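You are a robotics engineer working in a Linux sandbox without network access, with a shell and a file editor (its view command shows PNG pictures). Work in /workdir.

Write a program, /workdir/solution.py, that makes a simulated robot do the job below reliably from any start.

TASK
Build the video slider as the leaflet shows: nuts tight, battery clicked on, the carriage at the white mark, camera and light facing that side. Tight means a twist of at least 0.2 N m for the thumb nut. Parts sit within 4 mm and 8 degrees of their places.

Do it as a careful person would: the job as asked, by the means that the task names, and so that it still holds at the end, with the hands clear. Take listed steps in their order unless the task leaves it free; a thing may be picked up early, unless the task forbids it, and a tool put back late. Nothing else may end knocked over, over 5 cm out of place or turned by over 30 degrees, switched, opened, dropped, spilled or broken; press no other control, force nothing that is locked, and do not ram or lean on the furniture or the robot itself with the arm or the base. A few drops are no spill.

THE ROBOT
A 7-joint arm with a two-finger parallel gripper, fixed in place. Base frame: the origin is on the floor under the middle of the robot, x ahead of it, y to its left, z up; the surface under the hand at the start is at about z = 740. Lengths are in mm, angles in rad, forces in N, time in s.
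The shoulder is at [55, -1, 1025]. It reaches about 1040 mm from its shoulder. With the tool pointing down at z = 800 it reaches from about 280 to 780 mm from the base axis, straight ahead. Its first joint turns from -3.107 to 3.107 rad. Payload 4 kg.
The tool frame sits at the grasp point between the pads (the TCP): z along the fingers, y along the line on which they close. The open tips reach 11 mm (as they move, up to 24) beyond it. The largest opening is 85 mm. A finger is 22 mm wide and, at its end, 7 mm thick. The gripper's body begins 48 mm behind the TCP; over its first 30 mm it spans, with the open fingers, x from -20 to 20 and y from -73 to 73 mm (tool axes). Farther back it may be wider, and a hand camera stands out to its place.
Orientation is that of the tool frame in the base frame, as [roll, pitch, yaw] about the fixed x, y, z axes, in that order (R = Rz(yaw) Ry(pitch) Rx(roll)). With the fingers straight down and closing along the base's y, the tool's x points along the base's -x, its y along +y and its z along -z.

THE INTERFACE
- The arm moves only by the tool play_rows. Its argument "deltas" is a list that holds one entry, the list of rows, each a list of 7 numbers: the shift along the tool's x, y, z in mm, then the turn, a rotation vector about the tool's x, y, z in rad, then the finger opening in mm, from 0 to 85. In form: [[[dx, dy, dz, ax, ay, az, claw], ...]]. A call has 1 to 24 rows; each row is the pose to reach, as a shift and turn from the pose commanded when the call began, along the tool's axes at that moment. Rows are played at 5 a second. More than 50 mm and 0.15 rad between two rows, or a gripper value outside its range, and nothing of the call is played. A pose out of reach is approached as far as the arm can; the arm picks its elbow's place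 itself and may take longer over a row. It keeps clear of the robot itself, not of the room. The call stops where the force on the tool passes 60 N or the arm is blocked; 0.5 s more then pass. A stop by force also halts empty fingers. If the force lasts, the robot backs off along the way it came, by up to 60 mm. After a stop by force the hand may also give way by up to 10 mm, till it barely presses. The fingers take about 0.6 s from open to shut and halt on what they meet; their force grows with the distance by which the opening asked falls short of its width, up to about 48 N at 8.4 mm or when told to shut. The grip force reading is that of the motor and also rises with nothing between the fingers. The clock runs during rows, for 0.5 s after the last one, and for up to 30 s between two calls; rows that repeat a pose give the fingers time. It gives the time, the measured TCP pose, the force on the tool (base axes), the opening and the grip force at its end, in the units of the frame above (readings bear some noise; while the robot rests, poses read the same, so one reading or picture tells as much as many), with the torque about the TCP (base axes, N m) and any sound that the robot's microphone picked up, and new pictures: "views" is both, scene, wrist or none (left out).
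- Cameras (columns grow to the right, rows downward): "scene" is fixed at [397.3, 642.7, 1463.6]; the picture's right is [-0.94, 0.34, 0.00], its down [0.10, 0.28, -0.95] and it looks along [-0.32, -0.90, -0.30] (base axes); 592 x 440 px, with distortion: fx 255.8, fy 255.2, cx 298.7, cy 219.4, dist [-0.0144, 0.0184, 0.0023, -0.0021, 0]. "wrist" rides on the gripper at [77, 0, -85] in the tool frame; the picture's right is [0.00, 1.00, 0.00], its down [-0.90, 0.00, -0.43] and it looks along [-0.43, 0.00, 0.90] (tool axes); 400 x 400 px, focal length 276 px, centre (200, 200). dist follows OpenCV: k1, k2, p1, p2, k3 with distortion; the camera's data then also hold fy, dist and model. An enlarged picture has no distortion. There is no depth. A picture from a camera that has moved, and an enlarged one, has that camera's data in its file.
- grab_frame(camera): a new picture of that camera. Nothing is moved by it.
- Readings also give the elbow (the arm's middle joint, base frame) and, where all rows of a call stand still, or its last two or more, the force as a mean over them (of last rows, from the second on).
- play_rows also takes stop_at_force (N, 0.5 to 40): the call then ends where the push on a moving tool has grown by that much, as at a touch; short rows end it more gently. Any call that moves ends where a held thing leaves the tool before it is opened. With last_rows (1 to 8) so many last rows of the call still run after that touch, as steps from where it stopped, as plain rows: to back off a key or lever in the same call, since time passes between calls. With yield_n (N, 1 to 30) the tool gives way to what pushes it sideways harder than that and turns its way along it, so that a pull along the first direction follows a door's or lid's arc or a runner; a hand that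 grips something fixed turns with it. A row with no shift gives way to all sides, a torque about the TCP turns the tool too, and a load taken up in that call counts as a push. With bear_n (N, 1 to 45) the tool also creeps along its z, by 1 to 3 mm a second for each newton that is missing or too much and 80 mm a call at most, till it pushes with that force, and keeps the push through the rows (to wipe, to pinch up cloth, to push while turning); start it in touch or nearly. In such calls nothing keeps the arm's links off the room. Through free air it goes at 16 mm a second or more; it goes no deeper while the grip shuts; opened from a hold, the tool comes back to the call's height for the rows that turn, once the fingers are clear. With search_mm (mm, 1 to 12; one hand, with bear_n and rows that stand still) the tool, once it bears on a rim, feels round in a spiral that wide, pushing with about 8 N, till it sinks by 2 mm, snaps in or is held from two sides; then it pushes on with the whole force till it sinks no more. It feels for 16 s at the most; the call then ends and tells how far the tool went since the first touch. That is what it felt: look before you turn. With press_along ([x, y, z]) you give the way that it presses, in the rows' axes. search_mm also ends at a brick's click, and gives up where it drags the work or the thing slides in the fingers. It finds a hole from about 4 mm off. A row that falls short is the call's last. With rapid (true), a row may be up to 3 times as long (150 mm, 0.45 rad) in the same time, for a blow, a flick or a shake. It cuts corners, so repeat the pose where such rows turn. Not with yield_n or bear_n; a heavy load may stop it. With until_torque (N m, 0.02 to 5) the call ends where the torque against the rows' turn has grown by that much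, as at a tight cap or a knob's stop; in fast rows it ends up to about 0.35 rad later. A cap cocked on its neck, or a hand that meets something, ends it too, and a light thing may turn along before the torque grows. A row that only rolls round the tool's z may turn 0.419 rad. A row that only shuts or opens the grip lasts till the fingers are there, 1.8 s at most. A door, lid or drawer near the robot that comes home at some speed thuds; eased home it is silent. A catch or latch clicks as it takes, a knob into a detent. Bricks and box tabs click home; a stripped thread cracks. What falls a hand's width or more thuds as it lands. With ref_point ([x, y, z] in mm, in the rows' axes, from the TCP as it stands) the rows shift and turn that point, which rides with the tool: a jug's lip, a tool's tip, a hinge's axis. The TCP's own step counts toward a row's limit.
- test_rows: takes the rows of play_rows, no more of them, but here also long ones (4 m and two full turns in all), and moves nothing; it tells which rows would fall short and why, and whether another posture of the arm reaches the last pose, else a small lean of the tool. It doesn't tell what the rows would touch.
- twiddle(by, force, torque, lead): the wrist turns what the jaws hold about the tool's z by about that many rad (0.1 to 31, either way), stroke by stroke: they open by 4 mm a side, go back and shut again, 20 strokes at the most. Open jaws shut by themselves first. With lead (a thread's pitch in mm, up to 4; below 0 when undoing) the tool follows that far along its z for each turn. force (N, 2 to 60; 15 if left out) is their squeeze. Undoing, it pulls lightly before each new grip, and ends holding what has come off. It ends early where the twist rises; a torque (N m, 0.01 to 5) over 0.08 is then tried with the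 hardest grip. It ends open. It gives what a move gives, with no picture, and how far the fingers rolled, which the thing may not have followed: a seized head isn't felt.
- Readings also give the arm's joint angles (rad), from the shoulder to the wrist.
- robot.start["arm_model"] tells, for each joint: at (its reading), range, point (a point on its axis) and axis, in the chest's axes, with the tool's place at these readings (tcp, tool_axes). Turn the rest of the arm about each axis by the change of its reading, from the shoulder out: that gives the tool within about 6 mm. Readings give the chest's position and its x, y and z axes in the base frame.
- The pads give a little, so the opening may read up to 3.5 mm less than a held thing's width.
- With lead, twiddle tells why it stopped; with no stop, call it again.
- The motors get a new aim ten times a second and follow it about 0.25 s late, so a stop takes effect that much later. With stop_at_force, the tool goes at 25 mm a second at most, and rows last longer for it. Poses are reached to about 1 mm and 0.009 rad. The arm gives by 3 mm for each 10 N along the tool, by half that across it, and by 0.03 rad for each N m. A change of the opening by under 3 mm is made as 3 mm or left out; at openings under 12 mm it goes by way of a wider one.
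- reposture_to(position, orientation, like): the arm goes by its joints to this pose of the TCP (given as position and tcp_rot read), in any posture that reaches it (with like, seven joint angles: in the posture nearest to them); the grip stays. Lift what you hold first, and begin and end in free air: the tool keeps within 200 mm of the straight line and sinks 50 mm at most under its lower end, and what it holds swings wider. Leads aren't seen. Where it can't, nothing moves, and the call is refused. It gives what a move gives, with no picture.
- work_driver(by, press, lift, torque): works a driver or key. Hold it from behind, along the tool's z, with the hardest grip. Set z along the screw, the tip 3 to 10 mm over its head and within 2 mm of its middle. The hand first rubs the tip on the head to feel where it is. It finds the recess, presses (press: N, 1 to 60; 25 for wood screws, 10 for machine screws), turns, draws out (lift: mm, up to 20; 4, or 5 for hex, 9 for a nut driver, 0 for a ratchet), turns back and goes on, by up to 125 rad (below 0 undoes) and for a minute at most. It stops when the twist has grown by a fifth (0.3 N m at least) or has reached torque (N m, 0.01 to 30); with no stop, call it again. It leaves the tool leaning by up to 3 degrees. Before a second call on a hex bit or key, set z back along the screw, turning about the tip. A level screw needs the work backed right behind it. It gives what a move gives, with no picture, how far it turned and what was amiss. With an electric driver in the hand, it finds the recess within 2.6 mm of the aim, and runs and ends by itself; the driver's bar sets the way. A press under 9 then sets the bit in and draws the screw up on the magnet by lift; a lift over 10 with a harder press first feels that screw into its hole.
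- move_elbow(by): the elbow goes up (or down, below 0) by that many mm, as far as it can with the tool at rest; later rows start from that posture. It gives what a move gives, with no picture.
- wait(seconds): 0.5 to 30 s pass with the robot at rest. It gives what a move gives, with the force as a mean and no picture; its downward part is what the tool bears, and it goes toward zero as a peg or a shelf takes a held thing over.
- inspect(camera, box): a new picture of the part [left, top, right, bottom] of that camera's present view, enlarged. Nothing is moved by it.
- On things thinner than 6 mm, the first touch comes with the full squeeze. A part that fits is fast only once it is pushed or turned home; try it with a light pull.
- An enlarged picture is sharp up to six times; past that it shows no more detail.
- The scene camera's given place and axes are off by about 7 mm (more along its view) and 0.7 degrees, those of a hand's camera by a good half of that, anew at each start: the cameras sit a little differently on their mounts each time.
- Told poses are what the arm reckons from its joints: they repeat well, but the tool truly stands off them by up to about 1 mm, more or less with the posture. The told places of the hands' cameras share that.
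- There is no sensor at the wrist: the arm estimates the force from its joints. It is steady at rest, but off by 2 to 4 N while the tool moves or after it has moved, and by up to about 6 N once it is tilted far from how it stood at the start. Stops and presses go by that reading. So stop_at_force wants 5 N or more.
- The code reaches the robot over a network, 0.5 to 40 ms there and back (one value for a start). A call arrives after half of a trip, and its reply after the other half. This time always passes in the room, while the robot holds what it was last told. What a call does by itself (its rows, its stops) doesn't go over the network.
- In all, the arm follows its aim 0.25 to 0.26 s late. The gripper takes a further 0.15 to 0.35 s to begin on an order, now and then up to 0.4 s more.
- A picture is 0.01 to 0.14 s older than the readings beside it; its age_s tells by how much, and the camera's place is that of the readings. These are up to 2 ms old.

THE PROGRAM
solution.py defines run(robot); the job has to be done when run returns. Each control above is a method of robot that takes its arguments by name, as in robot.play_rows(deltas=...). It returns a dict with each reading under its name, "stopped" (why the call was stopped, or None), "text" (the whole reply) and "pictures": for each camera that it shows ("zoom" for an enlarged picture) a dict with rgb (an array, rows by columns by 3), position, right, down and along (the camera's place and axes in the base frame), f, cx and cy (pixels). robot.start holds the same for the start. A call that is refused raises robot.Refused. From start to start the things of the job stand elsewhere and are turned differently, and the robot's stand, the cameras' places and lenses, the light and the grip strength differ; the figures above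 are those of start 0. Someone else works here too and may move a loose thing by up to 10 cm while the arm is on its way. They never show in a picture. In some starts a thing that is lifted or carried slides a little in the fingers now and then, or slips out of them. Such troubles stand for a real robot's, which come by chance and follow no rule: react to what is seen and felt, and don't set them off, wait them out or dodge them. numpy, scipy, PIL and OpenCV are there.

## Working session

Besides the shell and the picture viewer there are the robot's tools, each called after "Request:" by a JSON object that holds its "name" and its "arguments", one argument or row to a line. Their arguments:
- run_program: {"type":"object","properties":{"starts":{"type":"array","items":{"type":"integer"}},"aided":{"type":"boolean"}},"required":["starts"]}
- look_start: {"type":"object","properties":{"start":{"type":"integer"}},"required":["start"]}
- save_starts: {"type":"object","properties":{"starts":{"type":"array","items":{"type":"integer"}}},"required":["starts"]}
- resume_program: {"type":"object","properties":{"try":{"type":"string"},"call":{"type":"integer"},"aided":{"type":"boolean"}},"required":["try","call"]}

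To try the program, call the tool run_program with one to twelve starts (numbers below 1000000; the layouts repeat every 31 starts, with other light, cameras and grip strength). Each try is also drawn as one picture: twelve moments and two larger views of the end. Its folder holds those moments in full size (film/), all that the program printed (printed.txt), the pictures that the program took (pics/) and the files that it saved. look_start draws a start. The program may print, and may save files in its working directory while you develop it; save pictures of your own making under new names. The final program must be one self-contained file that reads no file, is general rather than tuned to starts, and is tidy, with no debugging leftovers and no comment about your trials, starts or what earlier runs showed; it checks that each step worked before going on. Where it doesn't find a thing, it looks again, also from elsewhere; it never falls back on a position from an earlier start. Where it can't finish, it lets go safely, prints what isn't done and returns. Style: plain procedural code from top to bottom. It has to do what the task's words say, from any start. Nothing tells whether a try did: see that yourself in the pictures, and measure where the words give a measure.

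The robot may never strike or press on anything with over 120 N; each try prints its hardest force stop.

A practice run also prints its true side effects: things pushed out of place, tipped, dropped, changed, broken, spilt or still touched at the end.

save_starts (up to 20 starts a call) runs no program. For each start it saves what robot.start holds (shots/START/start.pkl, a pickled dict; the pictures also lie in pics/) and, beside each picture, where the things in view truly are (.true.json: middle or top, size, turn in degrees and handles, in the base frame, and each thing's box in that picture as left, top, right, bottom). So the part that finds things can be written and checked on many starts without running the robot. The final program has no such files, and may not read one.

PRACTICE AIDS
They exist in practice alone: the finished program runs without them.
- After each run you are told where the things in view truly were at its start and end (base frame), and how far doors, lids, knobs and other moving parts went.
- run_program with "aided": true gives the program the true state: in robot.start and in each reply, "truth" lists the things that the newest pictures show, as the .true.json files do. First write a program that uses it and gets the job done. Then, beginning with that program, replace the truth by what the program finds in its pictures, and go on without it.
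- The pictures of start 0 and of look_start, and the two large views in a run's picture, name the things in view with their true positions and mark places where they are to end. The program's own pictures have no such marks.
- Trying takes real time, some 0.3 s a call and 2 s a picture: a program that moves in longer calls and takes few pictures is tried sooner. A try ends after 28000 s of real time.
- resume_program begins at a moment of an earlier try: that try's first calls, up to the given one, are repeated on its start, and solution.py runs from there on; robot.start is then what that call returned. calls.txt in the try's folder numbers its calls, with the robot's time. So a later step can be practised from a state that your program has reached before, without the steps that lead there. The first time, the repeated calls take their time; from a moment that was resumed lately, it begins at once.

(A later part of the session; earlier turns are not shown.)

```bash
cd /workdir && sed -n 1,760p solution.py
```

```text
"""Builds the video slider that the leaflet shows.

Every part has a small model of boxes and drums. The hand camera finds the parts
by fitting the models' edges to its pictures. Each part is then gripped, measured
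again in the fingers and over its seat, set in, and looked at once more.
Lengths are in mm, angles in rad, forces in N. Poses are 4x4 matrices.
"""
from functools import lru_cache
from operator import itemgetter
from types import SimpleNamespace

import cv2
import numpy as np
from scipy.spatial import KDTree
from scipy.spatial.transform import Rotation

TURN = 2 * np.pi
BENCH = 740.0

# Hue ranges in degrees; the other colours are shades of grey.
HUES = {'red': (-22, 11), 'wood': (5, 38), 'orange': (17, 40), 'yellow': (30, 64), 'gold': (30, 66),
        'lime': (62, 105), 'teal': (160, 195), 'blue': (195, 232), 'purple': (250, 295)}
GLARING_HUES = {'orange': (17, 64), 'blue': (175, 232)}
COLOURS = [*HUES, 'grey', 'dark', 'white']

state = SimpleNamespace()


class Trouble(Exception):
    """A step did not work as it should."""


# ---------------------------------------------------------------- poses

X, Y, Z = np.eye(3)
inv = np.linalg.inv
norm = np.linalg.norm
first = itemgetter(0)


def unit(v):
    return v / np.maximum(norm(v, axis=-1, keepdims=True), 1e-9)


def wrap(angle):
    return (angle + np.pi) % (2 * np.pi) - np.pi


def pose(place=(0, 0, 0), turn=(0, 0, 0)):
    """A 4x4 pose from a place and a rotation vector."""
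    T = np.eye(4)
    T[:3, :3] = cv2.Rodrigues(np.array(turn, float))[0]
    T[:3, 3] = place
    return T


def turn_of(T):
    return Rotation.from_matrix(T[:3, :3]).as_rotvec()


def yaw_of(T):
    return np.arctan2(T[1, 0], T[0, 0])


def moved(T, shift=(0, 0, 0), turn=(0, 0, 0)):
    """T shifted, and turned about its own origin, both in base axes."""
    return pose(T[:3, 3] + shift, turn) @ pose(-T[:3, 3]) @ T


def apply(T, points):
    return points @ T[:3, :3].T + T[:3, 3]


def swing(a, b):
    """The shortest turn that takes direction a to direction b."""
    axis = np.cross(a, b)
    return unit(axis) * np.arctan2(norm(axis), a @ b)


def bearing(angle):
    return np.array([np.cos(angle), np.sin(angle), 0.0])


# ---------------------------------------------------------------- shapes
# A shape is convex. It has planes (normal, offset) that bound it, skin points
# (place, normal) and edge points (place, the two normals that meet there,
# rounding radius, weight of the edge where it is not on the silhouette).

def spaced(low, high, step):
    count = max(1, int((high - low) / step + 0.63))
    return low + (high - low) * (np.arange(count) + 0.5) / count


def box(xs, ys, zs, colour='grey', rounding=0.3, step=2.0):
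    """Each extent is a pair of bounds, or a width that is centred on zero."""
    span = np.array([s if np.ndim(s) else (-s / 2, s / 2) for s in (xs, ys, zs)], float)
    span.sort(axis=1)
    axes = np.eye(3)
    planes, edges, skin = [], [], []
    for i, j, k in ((0, 1, 2), (1, 2, 0), (2, 0, 1)):
        for side in (0, 1):
            n = axes[i] * (2 * side - 1)
            face = axes[i] * span[i, side]
            planes.append([*n, n @ face])
            skin += [[*(face + axes[j] * a + axes[k] * b), *n]
                     for a in spaced(*span[j], 2.5 * step) for b in spaced(*span[k], 2.5 * step)]
            for other in (0, 1):
                m = axes[j] * (2 * other - 1)
                corner = face + axes[j] * span[j, other] - rounding * (n + m)
                edges += [[*(corner + axes[k] * a), *n, *m, rounding, 1 / (1 + 8 * rounding ** 2)]
                          for a in spaced(span[k, 0] + rounding, span[k, 1] - rounding, step)]
    return SimpleNamespace(planes=np.array(planes), edges=np.array(edges), skin=np.array(skin), colour=colour)


def drum(diameter, low, high, colour='grey', axis=2, middle=(0, 0, 0), step=2.0):
    w, u, v = np.roll(np.eye(3), -axis, axis=0)
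    middle, r = np.array(middle, float), diameter / 2

    def out(a):
        return np.cos(a) * u + np.sin(a) * v

    planes = [[*w, high + middle @ w], [*-w, -low - middle @ w]]
    planes += [[*out(a), 0.98 * r + middle @ out(a)] for a in spaced(0, TURN, TURN / 16)]
    edges = [[*(middle + h * w), *out(a), *out(a + TURN / 8), r, 0]
             for a in spaced(0, TURN, TURN / 8) for h in spaced(low, high, step)]
    skin = [[*(middle + r * out(a) + h * w), *out(a)] for a in spaced(0, TURN, 5 / r) for h in spaced(low, high, 5)]
    for h, n in ((low, -w), (high, w)):
        edges += [[*(middle + r * out(a) + h * w), *n, *out(a), 0, 1] for a in spaced(0, TURN, min(2 / r, 0.3))]
        skin += [[*(middle + s * out(a) + h * w), *n] for s in spaced(0, r, 5) for a in spaced(0, TURN, 5 / s)]
    return SimpleNamespace(planes=np.array(planes), edges=np.array(edges), skin=np.array(skin), colour=colour)


def dome(diameter, height, colour):
    """The upper half of a ball whose middle is at that height."""
    def out(a, b):
        return np.cos(b) * bearing(a) + np.sin(b) * Z

    middle, r = height * Z, diameter / 2
    normals = [out(a, b) for a in spaced(0, TURN, 0.6) for b in (0.2, 0.7, 1.2)]
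    planes = [[*-Z, -height]] + [[*n, 0.92 * r + n @ middle] for n in normals]
    edges = [[*middle, *out(a, 0), *Z, r, 0] for a in spaced(0, TURN, 2 / r)]
    skin = [[*(middle + r * n), *n] for n in normals]
    return SimpleNamespace(planes=np.array(planes), edges=np.array(edges), skin=np.array(skin), colour=colour)


def rim(shape, normal=Z):
    """Only the outline of one face of a shape: the mouth of a hole, or a print."""
    one, other = (shape.edges[:, i:i + 3] @ normal > 0.99 for i in (3, 6))
    return SimpleNamespace(planes=None, edges=shape.edges[one | other], skin=shape.skin[:0], colour=None)


def unseen(shape):
    """A box that only takes up room."""
    return SimpleNamespace(planes=shape.planes, edges=shape.edges[:0], skin=shape.skin[:0], colour=None)


def corners_of(planes):
    """The corners of a box."""
    return np.array(np.meshgrid(*planes[:, 3].reshape(3, 2) * (-1, 1))).reshape(3, -1).T


def distance(solids, points):
    """How far the points lie outside all the solids; below zero inside."""
    return np.min([(points @ s[:, :3].T - s[:, 3]).max(axis=-1) for s in solids], axis=0)


def model(*shapes):
    """Shapes joined to one body, without the edges that lie flush or inside."""
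    solids = [s.planes for s in shapes if s.planes is not None]
    edges = []
    for shape in shapes:
        e = shape.edges
        others = [s for s in solids if s is not shape.planes]
        if shape.planes is not None and others:
            n, m = e[:, 3:6], e[:, 6:9]
            corner = e[:, :3] + e[:, 9:10] * np.where(e[:, 10:] > 0, n + m, unit(n + m))
            beyond, left, right = (distance(others, corner + 0.3 * (a * n + b * m)) < 0
                                   for a, b in ((1, 1), (1, -1), (-1, 1)))
            e = e[beyond.astype(int) == left.astype(int) + right]
        edges.append(e)
    edges = np.vstack(edges)
    skin = np.vstack([s.skin for s in shapes])
    colours = np.array([COLOURS.index(s.colour) for s in shapes for _ in s.skin])
    bare = distance(solids, skin[:, :3] + 0.5 * skin[:, 3:]) > 0
    cloud = np.vstack([skin[bare, :3], edges[:, :3] + edges[:, 9:10] * unit(edges[:, 3:6] + edges[:, 6:9])])
    middle = (cloud.min(axis=0) + cloud.max(axis=0)) / 2
    bulk = np.vstack([cloud] + [corners_of(s.planes) for s in shapes if not len(s.edges)])
    low, high = bulk.min(axis=0), bulk.max(axis=0)
    return SimpleNamespace(solids=solids, edges=edges, skin=skin[bare], colours=colours[bare], cloud=cloud, low=low,
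                           high=high, middle=middle, radius=norm(bulk - middle, axis=1).max(), templates={})


def hidden(solids, points, eye):
    """Which points have one of the solids between them and the eye."""
    rays = eye - points
    result = np.zeros(len(points), bool)
    for s in solids:
        speed = rays @ s[:, :3].T + 1e-12
        at = (s[:, 3] - 0.05 - points @ s[:, :3].T) / speed
        enter = np.where(speed < 0, at, 0).max(axis=1, initial=0)
        result |= enter < np.where(speed > 0, at, 1).min(axis=1, initial=1)
    return result


def contour(body, eye):
    """The edge points of a body that the eye sees, the directions across them, and their weights."""
    e = body.edges
    sight = eye - e[:, :3]
    a = (sight * e[:, 3:6]).sum(axis=1) - e[:, 9]
    b = (sight * e[:, 6:9]).sum(axis=1) - e[:, 9]
    facing = (a * b < 0) | ((a > 0) & (b > 0) & (e[:, 10] > 0))
    e, a, b = e[facing], a[facing, None], b[facing, None]
    n, m, rounding, outline = e[:, 3:6], e[:, 6:9], e[:, 9:10], a * b < 0
    normal = unit(np.where(outline, abs(b) * n + abs(a) * m, n + m))
    points = e[:, :3] + rounding * normal
    sideways = np.cross(unit(np.cross(n, m)), unit(points - eye))
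    across = np.where(outline, normal, unit(sideways))
    weight = np.where(outline[:, 0], 1.0, e[:, 10]) * norm(sideways, axis=1)
    seen = ~hidden(body.solids, points + 0.6 * rounding * (e[:, 10:] > 0) * unit(n + m), eye)
    return points[seen], across[seen], weight[seen]


# ---------------------------------------------------------------- the parts
# A part's origin is under its middle, with z up as it sits in the slider.
# The base's x runs along the rods, and its white mark is on the -y side.

SIDES = (1, -1)
STUD_X = 159.2
ROD_Y = 18.0
MARK = np.array([0, -33.1, 12])
LONG = 150.0  # a body of a greater radius is looked at end by end

# How far a rough pose may be off: three shifts and three turns.
FLAT = (15, 15, 0.5, 0.003, 0.003, 0.3)
LEANING = (15, 15, 1.0, 0.05, 0.05, 0.3)
LOOSE = (15, 15, 4.0, 0.15, 0.15, 0.3)
ROUGH = (18, 18, 10, 0.03, 0.03, 0.25)
ANY_WAY = (10, 10, 10, 0.3, 0.3, 0.3)


def spins(count, axis=Z, flip_at=None):
    """The poses in which a part looks the same: turns about an axis, and perhaps end for end."""
    result = [pose(turn=axis * TURN * k / count) for k in range(count)]
    if flip_at is not None:
        result += [T @ pose(2 * flip_at * axis, np.roll(axis, 1) * np.pi) for T in result]
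    return result


def grip(height, across, width, depths, cost=0.0, x=0.0, y=0.0):
    """Two opposite faces to hold about that place, and how far beyond it the finger tips may go."""
    return SimpleNamespace(middle=np.array([x, y, height]), across=across, width=width, depths=depths, cost=cost)


def kind(body, alike, grips=(), count=1, heights=(0.0,), squeeze=9.0, play=FLAT, stiff=False, leans=()):
    """A sort of part. A stiff one is a push fit.

    The heights are those over the bench at which a loose, upright one may be.
    The leans are slanting directions in the part that may point up once it has fallen.
    """
    return SimpleNamespace(body=body, alike=alike, grips=grips, count=count, squeeze=squeeze, play=play, stiff=stiff,
                           stances=[pose(Z * (BENCH + height)) for height in heights], leans=leans)


def grooved(length, slab, ribs, colour):
    """A slab with three ribs, between which the two rods lie."""
    return [box(length, 58.8, slab, colour), box(length, 20, ribs, colour),
            *(box(length, (26.1 * s, 29.4 * s), ribs, colour) for s in SIDES)]


def pocket(x, length, width, top, y=0.0):
    return rim(box((x - length / 2, x + length / 2), (y - width / 2, y + width / 2), (0, top), rounding=0))


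def socket():
    return rim(box(13, 13, (0, 1), rounding=0), -Z)


KINDS = {
    'carriage': kind(
        model(*grooved(190, (6, 25.4), (0, 6), 'blue'), pocket(0, 37, 37, 25.4), pocket(46, 11, 30.8, 25.4),
              *(pocket(80 * s, 12.9, 12.9, 25.4) for s in SIDES), rim(drum(21.3, 0, 25.4, middle=(-48, 0, 0)))),
        spins(1), [grip(14, Y, 58.8, (8, 4, 0, -3), abs(x) / 10, x) for x in (0, 30, -30)]),
    'base': kind(
        model(box(356, 80, (0, 11.8), 'dark', 0.8, 3), pocket(0, 12.2, 14.4, MARK[2], MARK[1]),
              *(box((172.2 * s, 178 * s), 60, (11.8, 37.6), 'dark', 0.5) for s in SIDES),
              *(drum(6, 11.8, 60.5, middle=(STUD_X * s, 0, 0)) for s in SIDES)),
        spins(1)),
    'leaflet': kind(
        model(box(420, (0, 150), (-2, 0), 'white', 0, 6), unseen(box(420, (0, 297), (-150, -2), step=50)),
              unseen(box(420, (150, 297), (-2, 0), step=50))),
        spins(1), count=0),
    'stand': kind(
        model(box(120, 110, (0, 19.6), 'wood', step=3), pocket(-35.5, 12, 32.3, 19.6, y=-30)), spins(1)),
    'rod': kind(
        model(drum(15, -151, 151, axis=0, step=18), drum(15, -171, -151, axis=0), drum(15, 151, 171, axis=0)),
        spins(24, X, 0), [grip(0, Y, 15, (5.5, 4, 2.5))], 2, (7.5, 19.3)),
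    'rack': kind(
        model(box(188, 12, (0, 6), 'wood', step=4), *(box((94 * s, 106 * s), 84, (0, 12), 'wood', 1) for s in SIDES),
              *(box((94 * s, 106 * s), (y, y + 4), (12, 20), 'wood', 1) for s in SIDES for y in (-36, -16, 12, 32))),
        spins(2), count=0),
    'windscreen': kind(
        model(drum(32, 0, 30.4, 'yellow'), dome(31.6, 29.4, 'yellow'), rim(drum(17, 0, 1), -Z)),
        spins(24), [grip(19, Y, 32, (9, 5, 1))], squeeze=5.0),
    'riser': kind(
        model(box(36, 36, (0, 24), 'gold', 1.5), box(12, 12, (24, 32), 'grey', 0.6)),
        spins(4), [grip(16, Y, 36, (6, 3, 0)), grip(16, Z, 32, (6, 2), 3)], leans=[8 * X - 12 * Z]),
    'drive': kind(
        model(box(10, 30, (0, 52), 'purple', 2)),
        spins(2, flip_at=26),
        [grip(38, Y, 30, (10, 5, 2, -2, -5)), grip(38, X, 10, (10, 5, 0), 0.1), grip(26, Z, 52, (2, -5), 3)]),
    'battery': kind(
        model(box(44, 26, (0, 18), 'teal', 2.3)),
        spins(2, flip_at=9), [grip(10, Y, 26, (6, 3, 0)), grip(11, X, 44, (5, 3, 0), 1), grip(9, Z, 18, (6, 0), 2)]),
    'level': kind(
        model(drum(20, 0.3, 15.8, 'lime'), rim(drum(4.7, 0, 15.8))),
        spins(24), [grip(11, Y, 20, (4, 2, 0.5)), grip(6, Y, 20, (1, 0), 2), grip(8, Z, 15.5, (4, 1), 2)]),
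    'clamp': kind(
        model(*grooved(24, (6.4, 15.5), (0, 6.4), 'red'), rim(drum(7.5, 0, 15.5)), rim(drum(7.5, 0, 15.5), -Z)),
        spins(2), [grip(9.5, Y, 58.8, (6, 3, 0.5)), grip(9.5, X, 24, (6, 3, 0.5), 1), grip(5, Y, 58.8, (2, 0.5), 2),
                   *(grip(9.5, X, 24, (3, 0.5), 2.5, y=19 * s) for s in SIDES), grip(7.75, Z, 15.5, (4, -3), 3)], 2),
    'camera': kind(
        model(box(58, 36, (0, 43.6), 'white'), drum(28.5, -30.7, -18, 'dark', 1, (0, 0, 23.7)),
              *(box((22.9 * s, 25.4 * s), 24, (43.6, 47.5), 'white') for s in SIDES), socket()),
        spins(1), [grip(28, X, 58, (14, 8, 2)), grip(23.7, Y, 48.7, (10, 4, -2), 2.5, y=-6.35),
                   grip(21.8, Z, 43.6, (4, -2), 3)], leans=[12.7 * s * X + 14.7 * Y for s in SIDES]),
    'light': kind(
        model(box(46, 26, (0, 43.8)), box(46, (-20.5, -13), (0, 4)), socket(),
              *(box((19.8 * s, 23 * s), (-17.4, -13), (4, 43.8)) for s in SIDES),
              *(box((16.1 * s, 23 * s), (-20.5, -17.4), (4, 43.8)) for s in SIDES)),
        spins(1), [grip(28, X, 46, (14, 8, 2)), grip(28, Y, 26, (12, 6), 0.6), grip(21.9, Z, 43.8, (4, -2), 3),
< truncated lines 331-432 >
...ll + wrap(twist - roll)])


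def leg(start, end, speed):
    """The rows from one attitude to another, with a soft start and end."""
    change = end - start
    turning = norm(change[3:6]) + abs(change[6]) + 1.3 * abs(wrap(azimuth(end) - azimuth(start)))
    count = int(np.ceil(1.5 * max(5 * norm(change[:3]) / speed, turning / 0.14)))
    shares = np.arange(1, count + 1) / max(count, 1)
    return [tool_pose(a[:3], a[3:6], a[6]) for a in start + np.outer(shares ** 2 * (3 - 2 * shares), change)]


def play(path, **options):
    """Takes the tool through the poses, as far as it gets. Gives the last reply; a stop not asked for is trouble."""
    for begin in range(0, len(path), 24):
        steps = [inv(state.aim) @ T for T in path[begin:begin + 24]]
        rows = [[float(v) for v in (*D[:3, 3], *turn_of(D), state.claw)] for D in steps]
        reply = note(state.robot.play_rows(deltas=[rows], **options))
        ended = reply['stopped'] or 'out of reach' in reply['text']
        state.aim = state.tool if ended else state.aim @ steps[-1]
        if reply['stopped'] and not options:
            raise Trouble(f"a move was stopped ({reply['stopped']})")
        if ended or norm((state.aim - state.tool)[:3, 3]) > 40:
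            break
    return reply


def glide(goal, speed=80.0, rest=1, **options):
    """Goes straight to a pose nearby."""
    start = attitude(state.aim, state.roll)
    return play(leg(start, attitude(goal, start[6]), speed) + [goal] * rest, **options)


def set_claw(opening):
    state.claw = float(np.clip(opening, 0, 85))
    return play([state.aim] * 5)


def is_at(T):
    error = inv(T) @ state.tool
    return norm(error[:3, 3]) < 8 and norm(turn_of(error)) < 0.06


def trim():
    """Rows count from the commanded pose. This moves the idea of it toward where the free tool really is."""
    error = inv(state.aim) @ state.tool
    state.aim = state.aim @ pose(error[:3, 3] / 2, turn_of(error) / 2) if is_at(state.aim) else state.tool


# ---------------------------------------------------------------- keeping clear

def gap_to(body, T, others):
    """The least distance from a body to the others (body, pose); 40 stands for plenty."""
    gap, points, middle = 40.0, apply(T, body.cloud), apply(T, body.middle)
    for other, U in others:
        if norm(apply(U, other.middle) - middle) < body.radius + other.radius + gap:
            local = (points - U[:3, 3]) @ U[:3, :3]
            local = local[(np.maximum(other.low - local, local - other.high) < gap).all(axis=1)]
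            if len(local):
                gap = min(gap, distance(other.solids, local).min(),
                          distance(body.solids, apply(inv(T) @ U, other.cloud)).min())
    return gap


def lowest(body, T):
    return (body.cloud @ T[2, :3]).min() + T[2, 3]


def carried(T):
    """What moves with the tool at that pose, as (body, pose)."""
    shape = hand(state.opening)
    return [(shape.pads, T), (shape.rest, T)] + ([(state.held.body, T @ state.hold)] if state.held else [])


def room(T):
    others = blockers_of(state.held)
    return min(min(gap_to(body, U, others), lowest(body, U) - BENCH) for body, U in carried(T))


def within_reach(T):
    """The pose, drawn in and with the wrist unbent as far as the arm needs."""
    out = bearing(azimuth(T[:3, 3]))
    while posture(T).stretch > FULL_STRETCH + 2 and norm((T[:3, 3] - state.shoulder)[:2]) > 300:
        T = moved(T, -out)
    return moved(T, turn=max(posture(T).bend - FULL_BEND - 0.05, 0) * np.cross(out, Z))


def raised(a, height):
    """An attitude lifted until the hand and its load are over that height."""
    T = tool_pose(a[:3], a[3:6], a[6])
    T = moved(T, Z * max(0, height - min(lowest(*item) for item in carried(T))))
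    return attitude(within_reach(T), a[6])


def route(goal):
    """A way up, across and down to a pose, no higher than is needed to keep clear of everything."""
    start, end = attitude(state.aim, state.roll), attitude(goal, posture(goal).roll)
    speed = 170.0 if state.held else 220.0
    wanted = min(15, room(state.aim) - 1, room(goal) - 1)
    floor = BENCH if norm((end - start)[:2]) < 60 else CRUISE
    clearance, best = -np.inf, []
    for height in np.arange(floor, BENCH + 340, 30):
        stops = [start, raised(start, height), raised(end, height), end]
        path = [within_reach(T) for a, b in zip(stops, stops[1:]) for T in leg(a, b, speed)] + [goal]
        least = min(room(T) for T in path)
        if least > clearance + 0.5:
            clearance, best = least, path
        if clearance >= wanted:
            break
    if clearance < min(wanted, 2):
        raise Trouble('no free way was found')
    return best + [goal]


def travel(goal, strict=True):
    for _ in range(3):
        play(route(goal))
        trim()
        if is_at(goal):
            return
    if strict:
        raise Trouble('the arm fell short of its aim')


def cheapest(options, extra):
    """The best of the options (cost, item), where a slow, further cost is worked out only as far as needed."""
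    best = (np.inf, None)
    for cost, item in sorted(options, key=first):
        if cost >= best[0]:
            break
        cost += extra(item)
        if cost < best[0]:
            best = (cost, item)
    return best


# ---------------------------------------------------------------- pictures

NOMINAL_MOUNT = pose((76.87, 0, -84.43), (-0.3489, -0.3489, 1.5425))
SLACK = 0.5  # how far the camera may be from its told place, anew in each picture


def frame(tool, lens):
    """What the hand camera takes in with the tool at that pose: a picture without its pixels."""
    return SimpleNamespace(tool=tool, opening=state.opening, f=lens['f'], size=len(lens['rgb']), cache={},
                           centre=np.array([lens['cx'], lens['cy']]) - 0.5, load=None)


def develop(data):
    """A picture of the hand camera, with the tool's pose from both the reading and the camera's data."""
    told = pose(data['position'], Rotation.from_matrix(
        np.column_stack([data['right'], data['down'], data['along']])).as_rotvec())
    read = state.tool @ NOMINAL_MOUNT
    state.camera_gaps.append([*(read[:3, 3] - told[:3, 3]), *turn_of(read @ inv(told))])
    gap = np.mean(state.camera_gaps, axis=0)
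    tool = moved(told, gap[:3], gap[3:]) @ inv(NOMINAL_MOUNT)
    tool[:3, 3] = (tool[:3, 3] + state.tool[:3, 3]) / 2
    smooth = cv2.GaussianBlur(np.asarray(data['rgb'], np.float32), (0, 0), 0.8)
    grain = max(1.0, float(np.median(norm(smooth[::4, 1:] - smooth[::4, :-1], axis=2))))
    picture = frame(tool, data)
    picture.smooth, picture.grain, picture.place = smooth, grain, state.tool[:3, 3]
    return picture


def camera_of(picture):
    return picture.tool @ state.mount


def eye_of(picture):
    return camera_of(picture)[:3, 3]


def project(picture, points):
    local = apply(inv(camera_of(picture)), points)
    return local[..., :2] / np.maximum(local[..., 2:], 1) * picture.f + picture.centre


def pixel_size(picture, point):
    return norm(point - eye_of(picture)) / picture.f


def sample(image, pixels, smooth=cv2.INTER_NEAREST):
    if not pixels.size:
        return np.zeros(pixels.shape[:-1] + image.shape[2:], image.dtype)
    grid = np.clip(pixels, -9, 9999).astype(np.float32).reshape(len(pixels), -1, 2)
    return cv2.remap(image, grid, None, smooth).reshape(pixels.shape[:-1] + image.shape[2:])


def open_view(picture):
    """One where the picture shows the room, zero at the border, on the fingers and on a load in them."""
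    if 'open' not in picture.cache:
        mask = np.zeros((picture.size, picture.size), np.uint8)
        mask[3:-3, 3:-3] = 1
        fingers = hand(picture.opening).fingers
        for solid in fingers.solids:
            corners = corners_of(solid)
            corners += 0.6 * np.sign(corners - corners.mean(axis=0))
            outline = cv2.convexHull(project(picture, apply(picture.tool, corners)).astype(np.int32))
            cv2.fillConvexPoly(mask, outline, 0)
        if picture.load is not None:
            cv2.fillConvexPoly(mask, cv2.convexHull(project(picture, picture.load).astype(np.int32)), 0)
        picture.cache['open'] = mask
    return picture.cache['open']


def in_view(picture, points):
    return sample(open_view(picture), project(picture, points)) > 0


def note_cast(pictures):
    """Notes the colour cast of the hand camera, from views in which most things are grey."""
    pixels = np.vstack([picture.smooth[::5, ::5].reshape(-1, 3) for picture in pictures])
    tints = np.vstack([state.cast, np.sqrt(3) * unit(pixels[(pixels.min(axis=1) > 50) & (pixels.max(axis=1) < 240)])])
    off = norm(tints - np.median(tints, axis=0), axis=1)
    state.cast = np.median(tints[off <= np.median(off)], axis=0).astype(np.float32)


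def balanced(image):
    """An image without the cast. What is blown out stays white."""
    plain = image / state.cast
    return np.where(image > 240, np.minimum(plain.max(axis=2, keepdims=True), image / state.cast.min()), plain)


def colour_masks(picture):
    """For each pixel, one bit for each of the colours that it may have. Glare pales a colour and shifts its hue."""
    def tinted(low, high, least):
        return vivid & ((hue - low) % 360 < high - low) & (saturation > least)

    if 'colours' not in picture.cache:
        hue, saturation, value = cv2.split(cv2.cvtColor(balanced(picture.smooth), cv2.COLOR_RGB2HSV))
        red, green, blue = cv2.split(picture.smooth)
        bright, vivid = np.percentile(value[::4, ::4], 85), saturation * value > 12
        masks = {name: tinted(*hues, {'wood': 0.1, 'orange': 0.5}.get(name, 0.22)) for name, hues in HUES.items()}
        plain = (saturation < 0.22) | ~vivid
        masks.update(grey=plain, dark=plain & (value < 0.72 * bright), white=plain & (value > 0.6 * bright))
        glare = (value > 1.08 * bright) | (np.maximum(red, blue) > 235)
        for name, hues in GLARING_HUES.items():
            masks[name] |= glare & tinted(*hues, 0.15)
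        masks['gold'] |= (np.minimum(red, green) > 235) & (blue <= green)
        picture.cache['colours'] = sum(masks[name].astype(np.uint16) << k for k, name in enumerate(COLOURS))
    return picture.cache['colours']


def edge_field(picture, blur):
    """Edge directions as doubled angles, of length 127 on a clear edge, spread by that many pixels."""
    level = int(round(2 * np.log2(max(blur, 0.5))))
    if level not in picture.cache:
        blur = 2 ** (level / 2)
        image = picture.smooth if blur < 2 else cv2.GaussianBlur(picture.smooth, (0, 0), blur / 2 - 0.3)
        gx, gy = (cv2.Scharr(image, cv2.CV_32F, *d, scale=max(blur / 2, 1) / 32) for d in ((1, 0), (0, 1)))
        xx, yy, xy = (gx * gx).sum(axis=2), (gy * gy).sum(axis=2), (gx * gy).sum(axis=2)
        mask = open_view(picture).astype(np.float32)
        gain = mask / (xx + yy + (3 + 1.5 * picture.grain) ** 2)
        field = cv2.GaussianBlur(np.dstack([(xx - yy) * gain, 2 * xy * gain]), (0, 0), blur)
        picture.cache[level] = np.round(127 * np.dstack([field, mask])).astype(np.int8)
    return picture.cache[level]


def edge_mask(picture):
    if 'edges' not in picture.cache:
        picture.cache['edges'] = (norm(edge_field(picture, 1)[..., :2] / 127, axis=2) > 0.45).astype(np.uint8)
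    return picture.cache['edges']


def doubled(picture, points, across):
    """The doubled angle, in the picture, of the direction across each edge."""
    along = np.cross(across, unit(points - eye_of(picture)))
    u, v = unit(project(picture, points + along) - project(picture, points)).T
    return np.stack([v * v - u * u, -2 * u * v], axis=-1)


# ---------------------------------------------------------------- fitting a model to pictures

def unblocked(picture, points, blockers):
    """Which points show in the picture, with the blockers (body, pose) standing in the room."""
    free, eye = in_view(picture, points), eye_of(picture)
    for body, T in blockers:
        middle = apply(T, body.middle) - eye
        near = np.flatnonzero(free & (norm(np.cross(unit(points - eye), middle), axis=1) < body.radius))
        if len(near):
            free[near] = ~hidden(body.solids, apply(inv(T), points[near]), apply(inv(T), eye))
    return free


def visible_edges(body, T, picture, blockers=()):
    points, across, weight = contour(body, apply(inv(T), eye_of(picture)))
    points, across = apply(T, points), across @ T[:3, :3].T
    free = unblocked(picture, points, blockers)
    return points[free], across[free], weight[free], weight[free].sum() / max(weight.sum(), 1e-6)


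def match_edges(picture, points, across, reach):
    """How far across each model edge the picture's nearest sharp edge lies, and how clear it is. Shadows are soft."""
    size = pixel_size(picture, points.mean(axis=0))
    step = max(size / 2, reach / 20)
    count, wide = int(reach / step) + 1, max(int(round(5 * size / step)), 4)
    offsets = np.arange(-count - wide, count + wide + 1) * step
    along = np.cross(across, unit(points - eye_of(picture)))
    profile = sum(sample(picture.smooth, project(picture, (points + side * along)[:, None] + across[:, None]
                                                 * offsets[:, None]), cv2.INTER_CUBIC) for side in (-0.6, 0, 0.6)) / 3
    change = (profile[:, 2:] - profile[:, :-2])[:, wide - 2:2 - wide]
    slope = norm(change, axis=2)
    inner = slope[:, 1:-1]
    ramp = ((profile[:, 2 * wide:] - profile[:, :-2 * wide]) * unit(change[:, 1:-1])).sum(axis=2) / wide
    tops = (inner >= slope[:, 2:]) * (inner > slope[:, :-2]) * np.clip(4 - 5 * ramp / (inner + 1e-6), 0, 1)
    merit = tops * inner / (inner + 8 + 3 * picture.grain) * np.exp(-(offsets[wide:-wide] / reach) ** 2)
    rows, best = np.arange(len(points)), merit.argmax(axis=1)
    before, at, after = slope[rows, best], slope[rows, best + 1], slope[rows, best + 2]
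    between = (before - after) / 2 / np.minimum(before - 2 * at + after, -1e-6)
    gap = offsets[best + wide] + step * np.clip(between, -1, 1)
    return gap, tops[rows, best] * at ** 2 / (at ** 2 + (2 + 2 * picture.grain) ** 2)


def edge_terms(body, T, picture, reach, blockers=()):
    """Edge points, the directions across them, their gaps to the picture's edges, and robust weights."""
    points, across, weight, _ = visible_edges(body, T, picture, blockers)
    if not len(points):
        return points, across, weight, weight
    size = pixel_size(picture, points.mean(axis=0))
    reach = max(reach, 2 * size)
    gap, clear = match_edges(picture, points, across, reach)
    trust = min(0.3, 14 / weight.sum()) / (0.12 ** 2 + (0.4 * size) ** 2)
    return points, across, gap, trust * weight * clear / (1 + (gap / (0.4 * reach)) ** 2) ** 2


def fit(body, T, pictures, play, blockers=(), reaches=(3, 2, 1.5, 1, 0.7, 0.7), about=None):
    """The pose near T that fits the pictures best.

    play tells how far the pose may be off: three shifts and three turns in the frame `about`,
```

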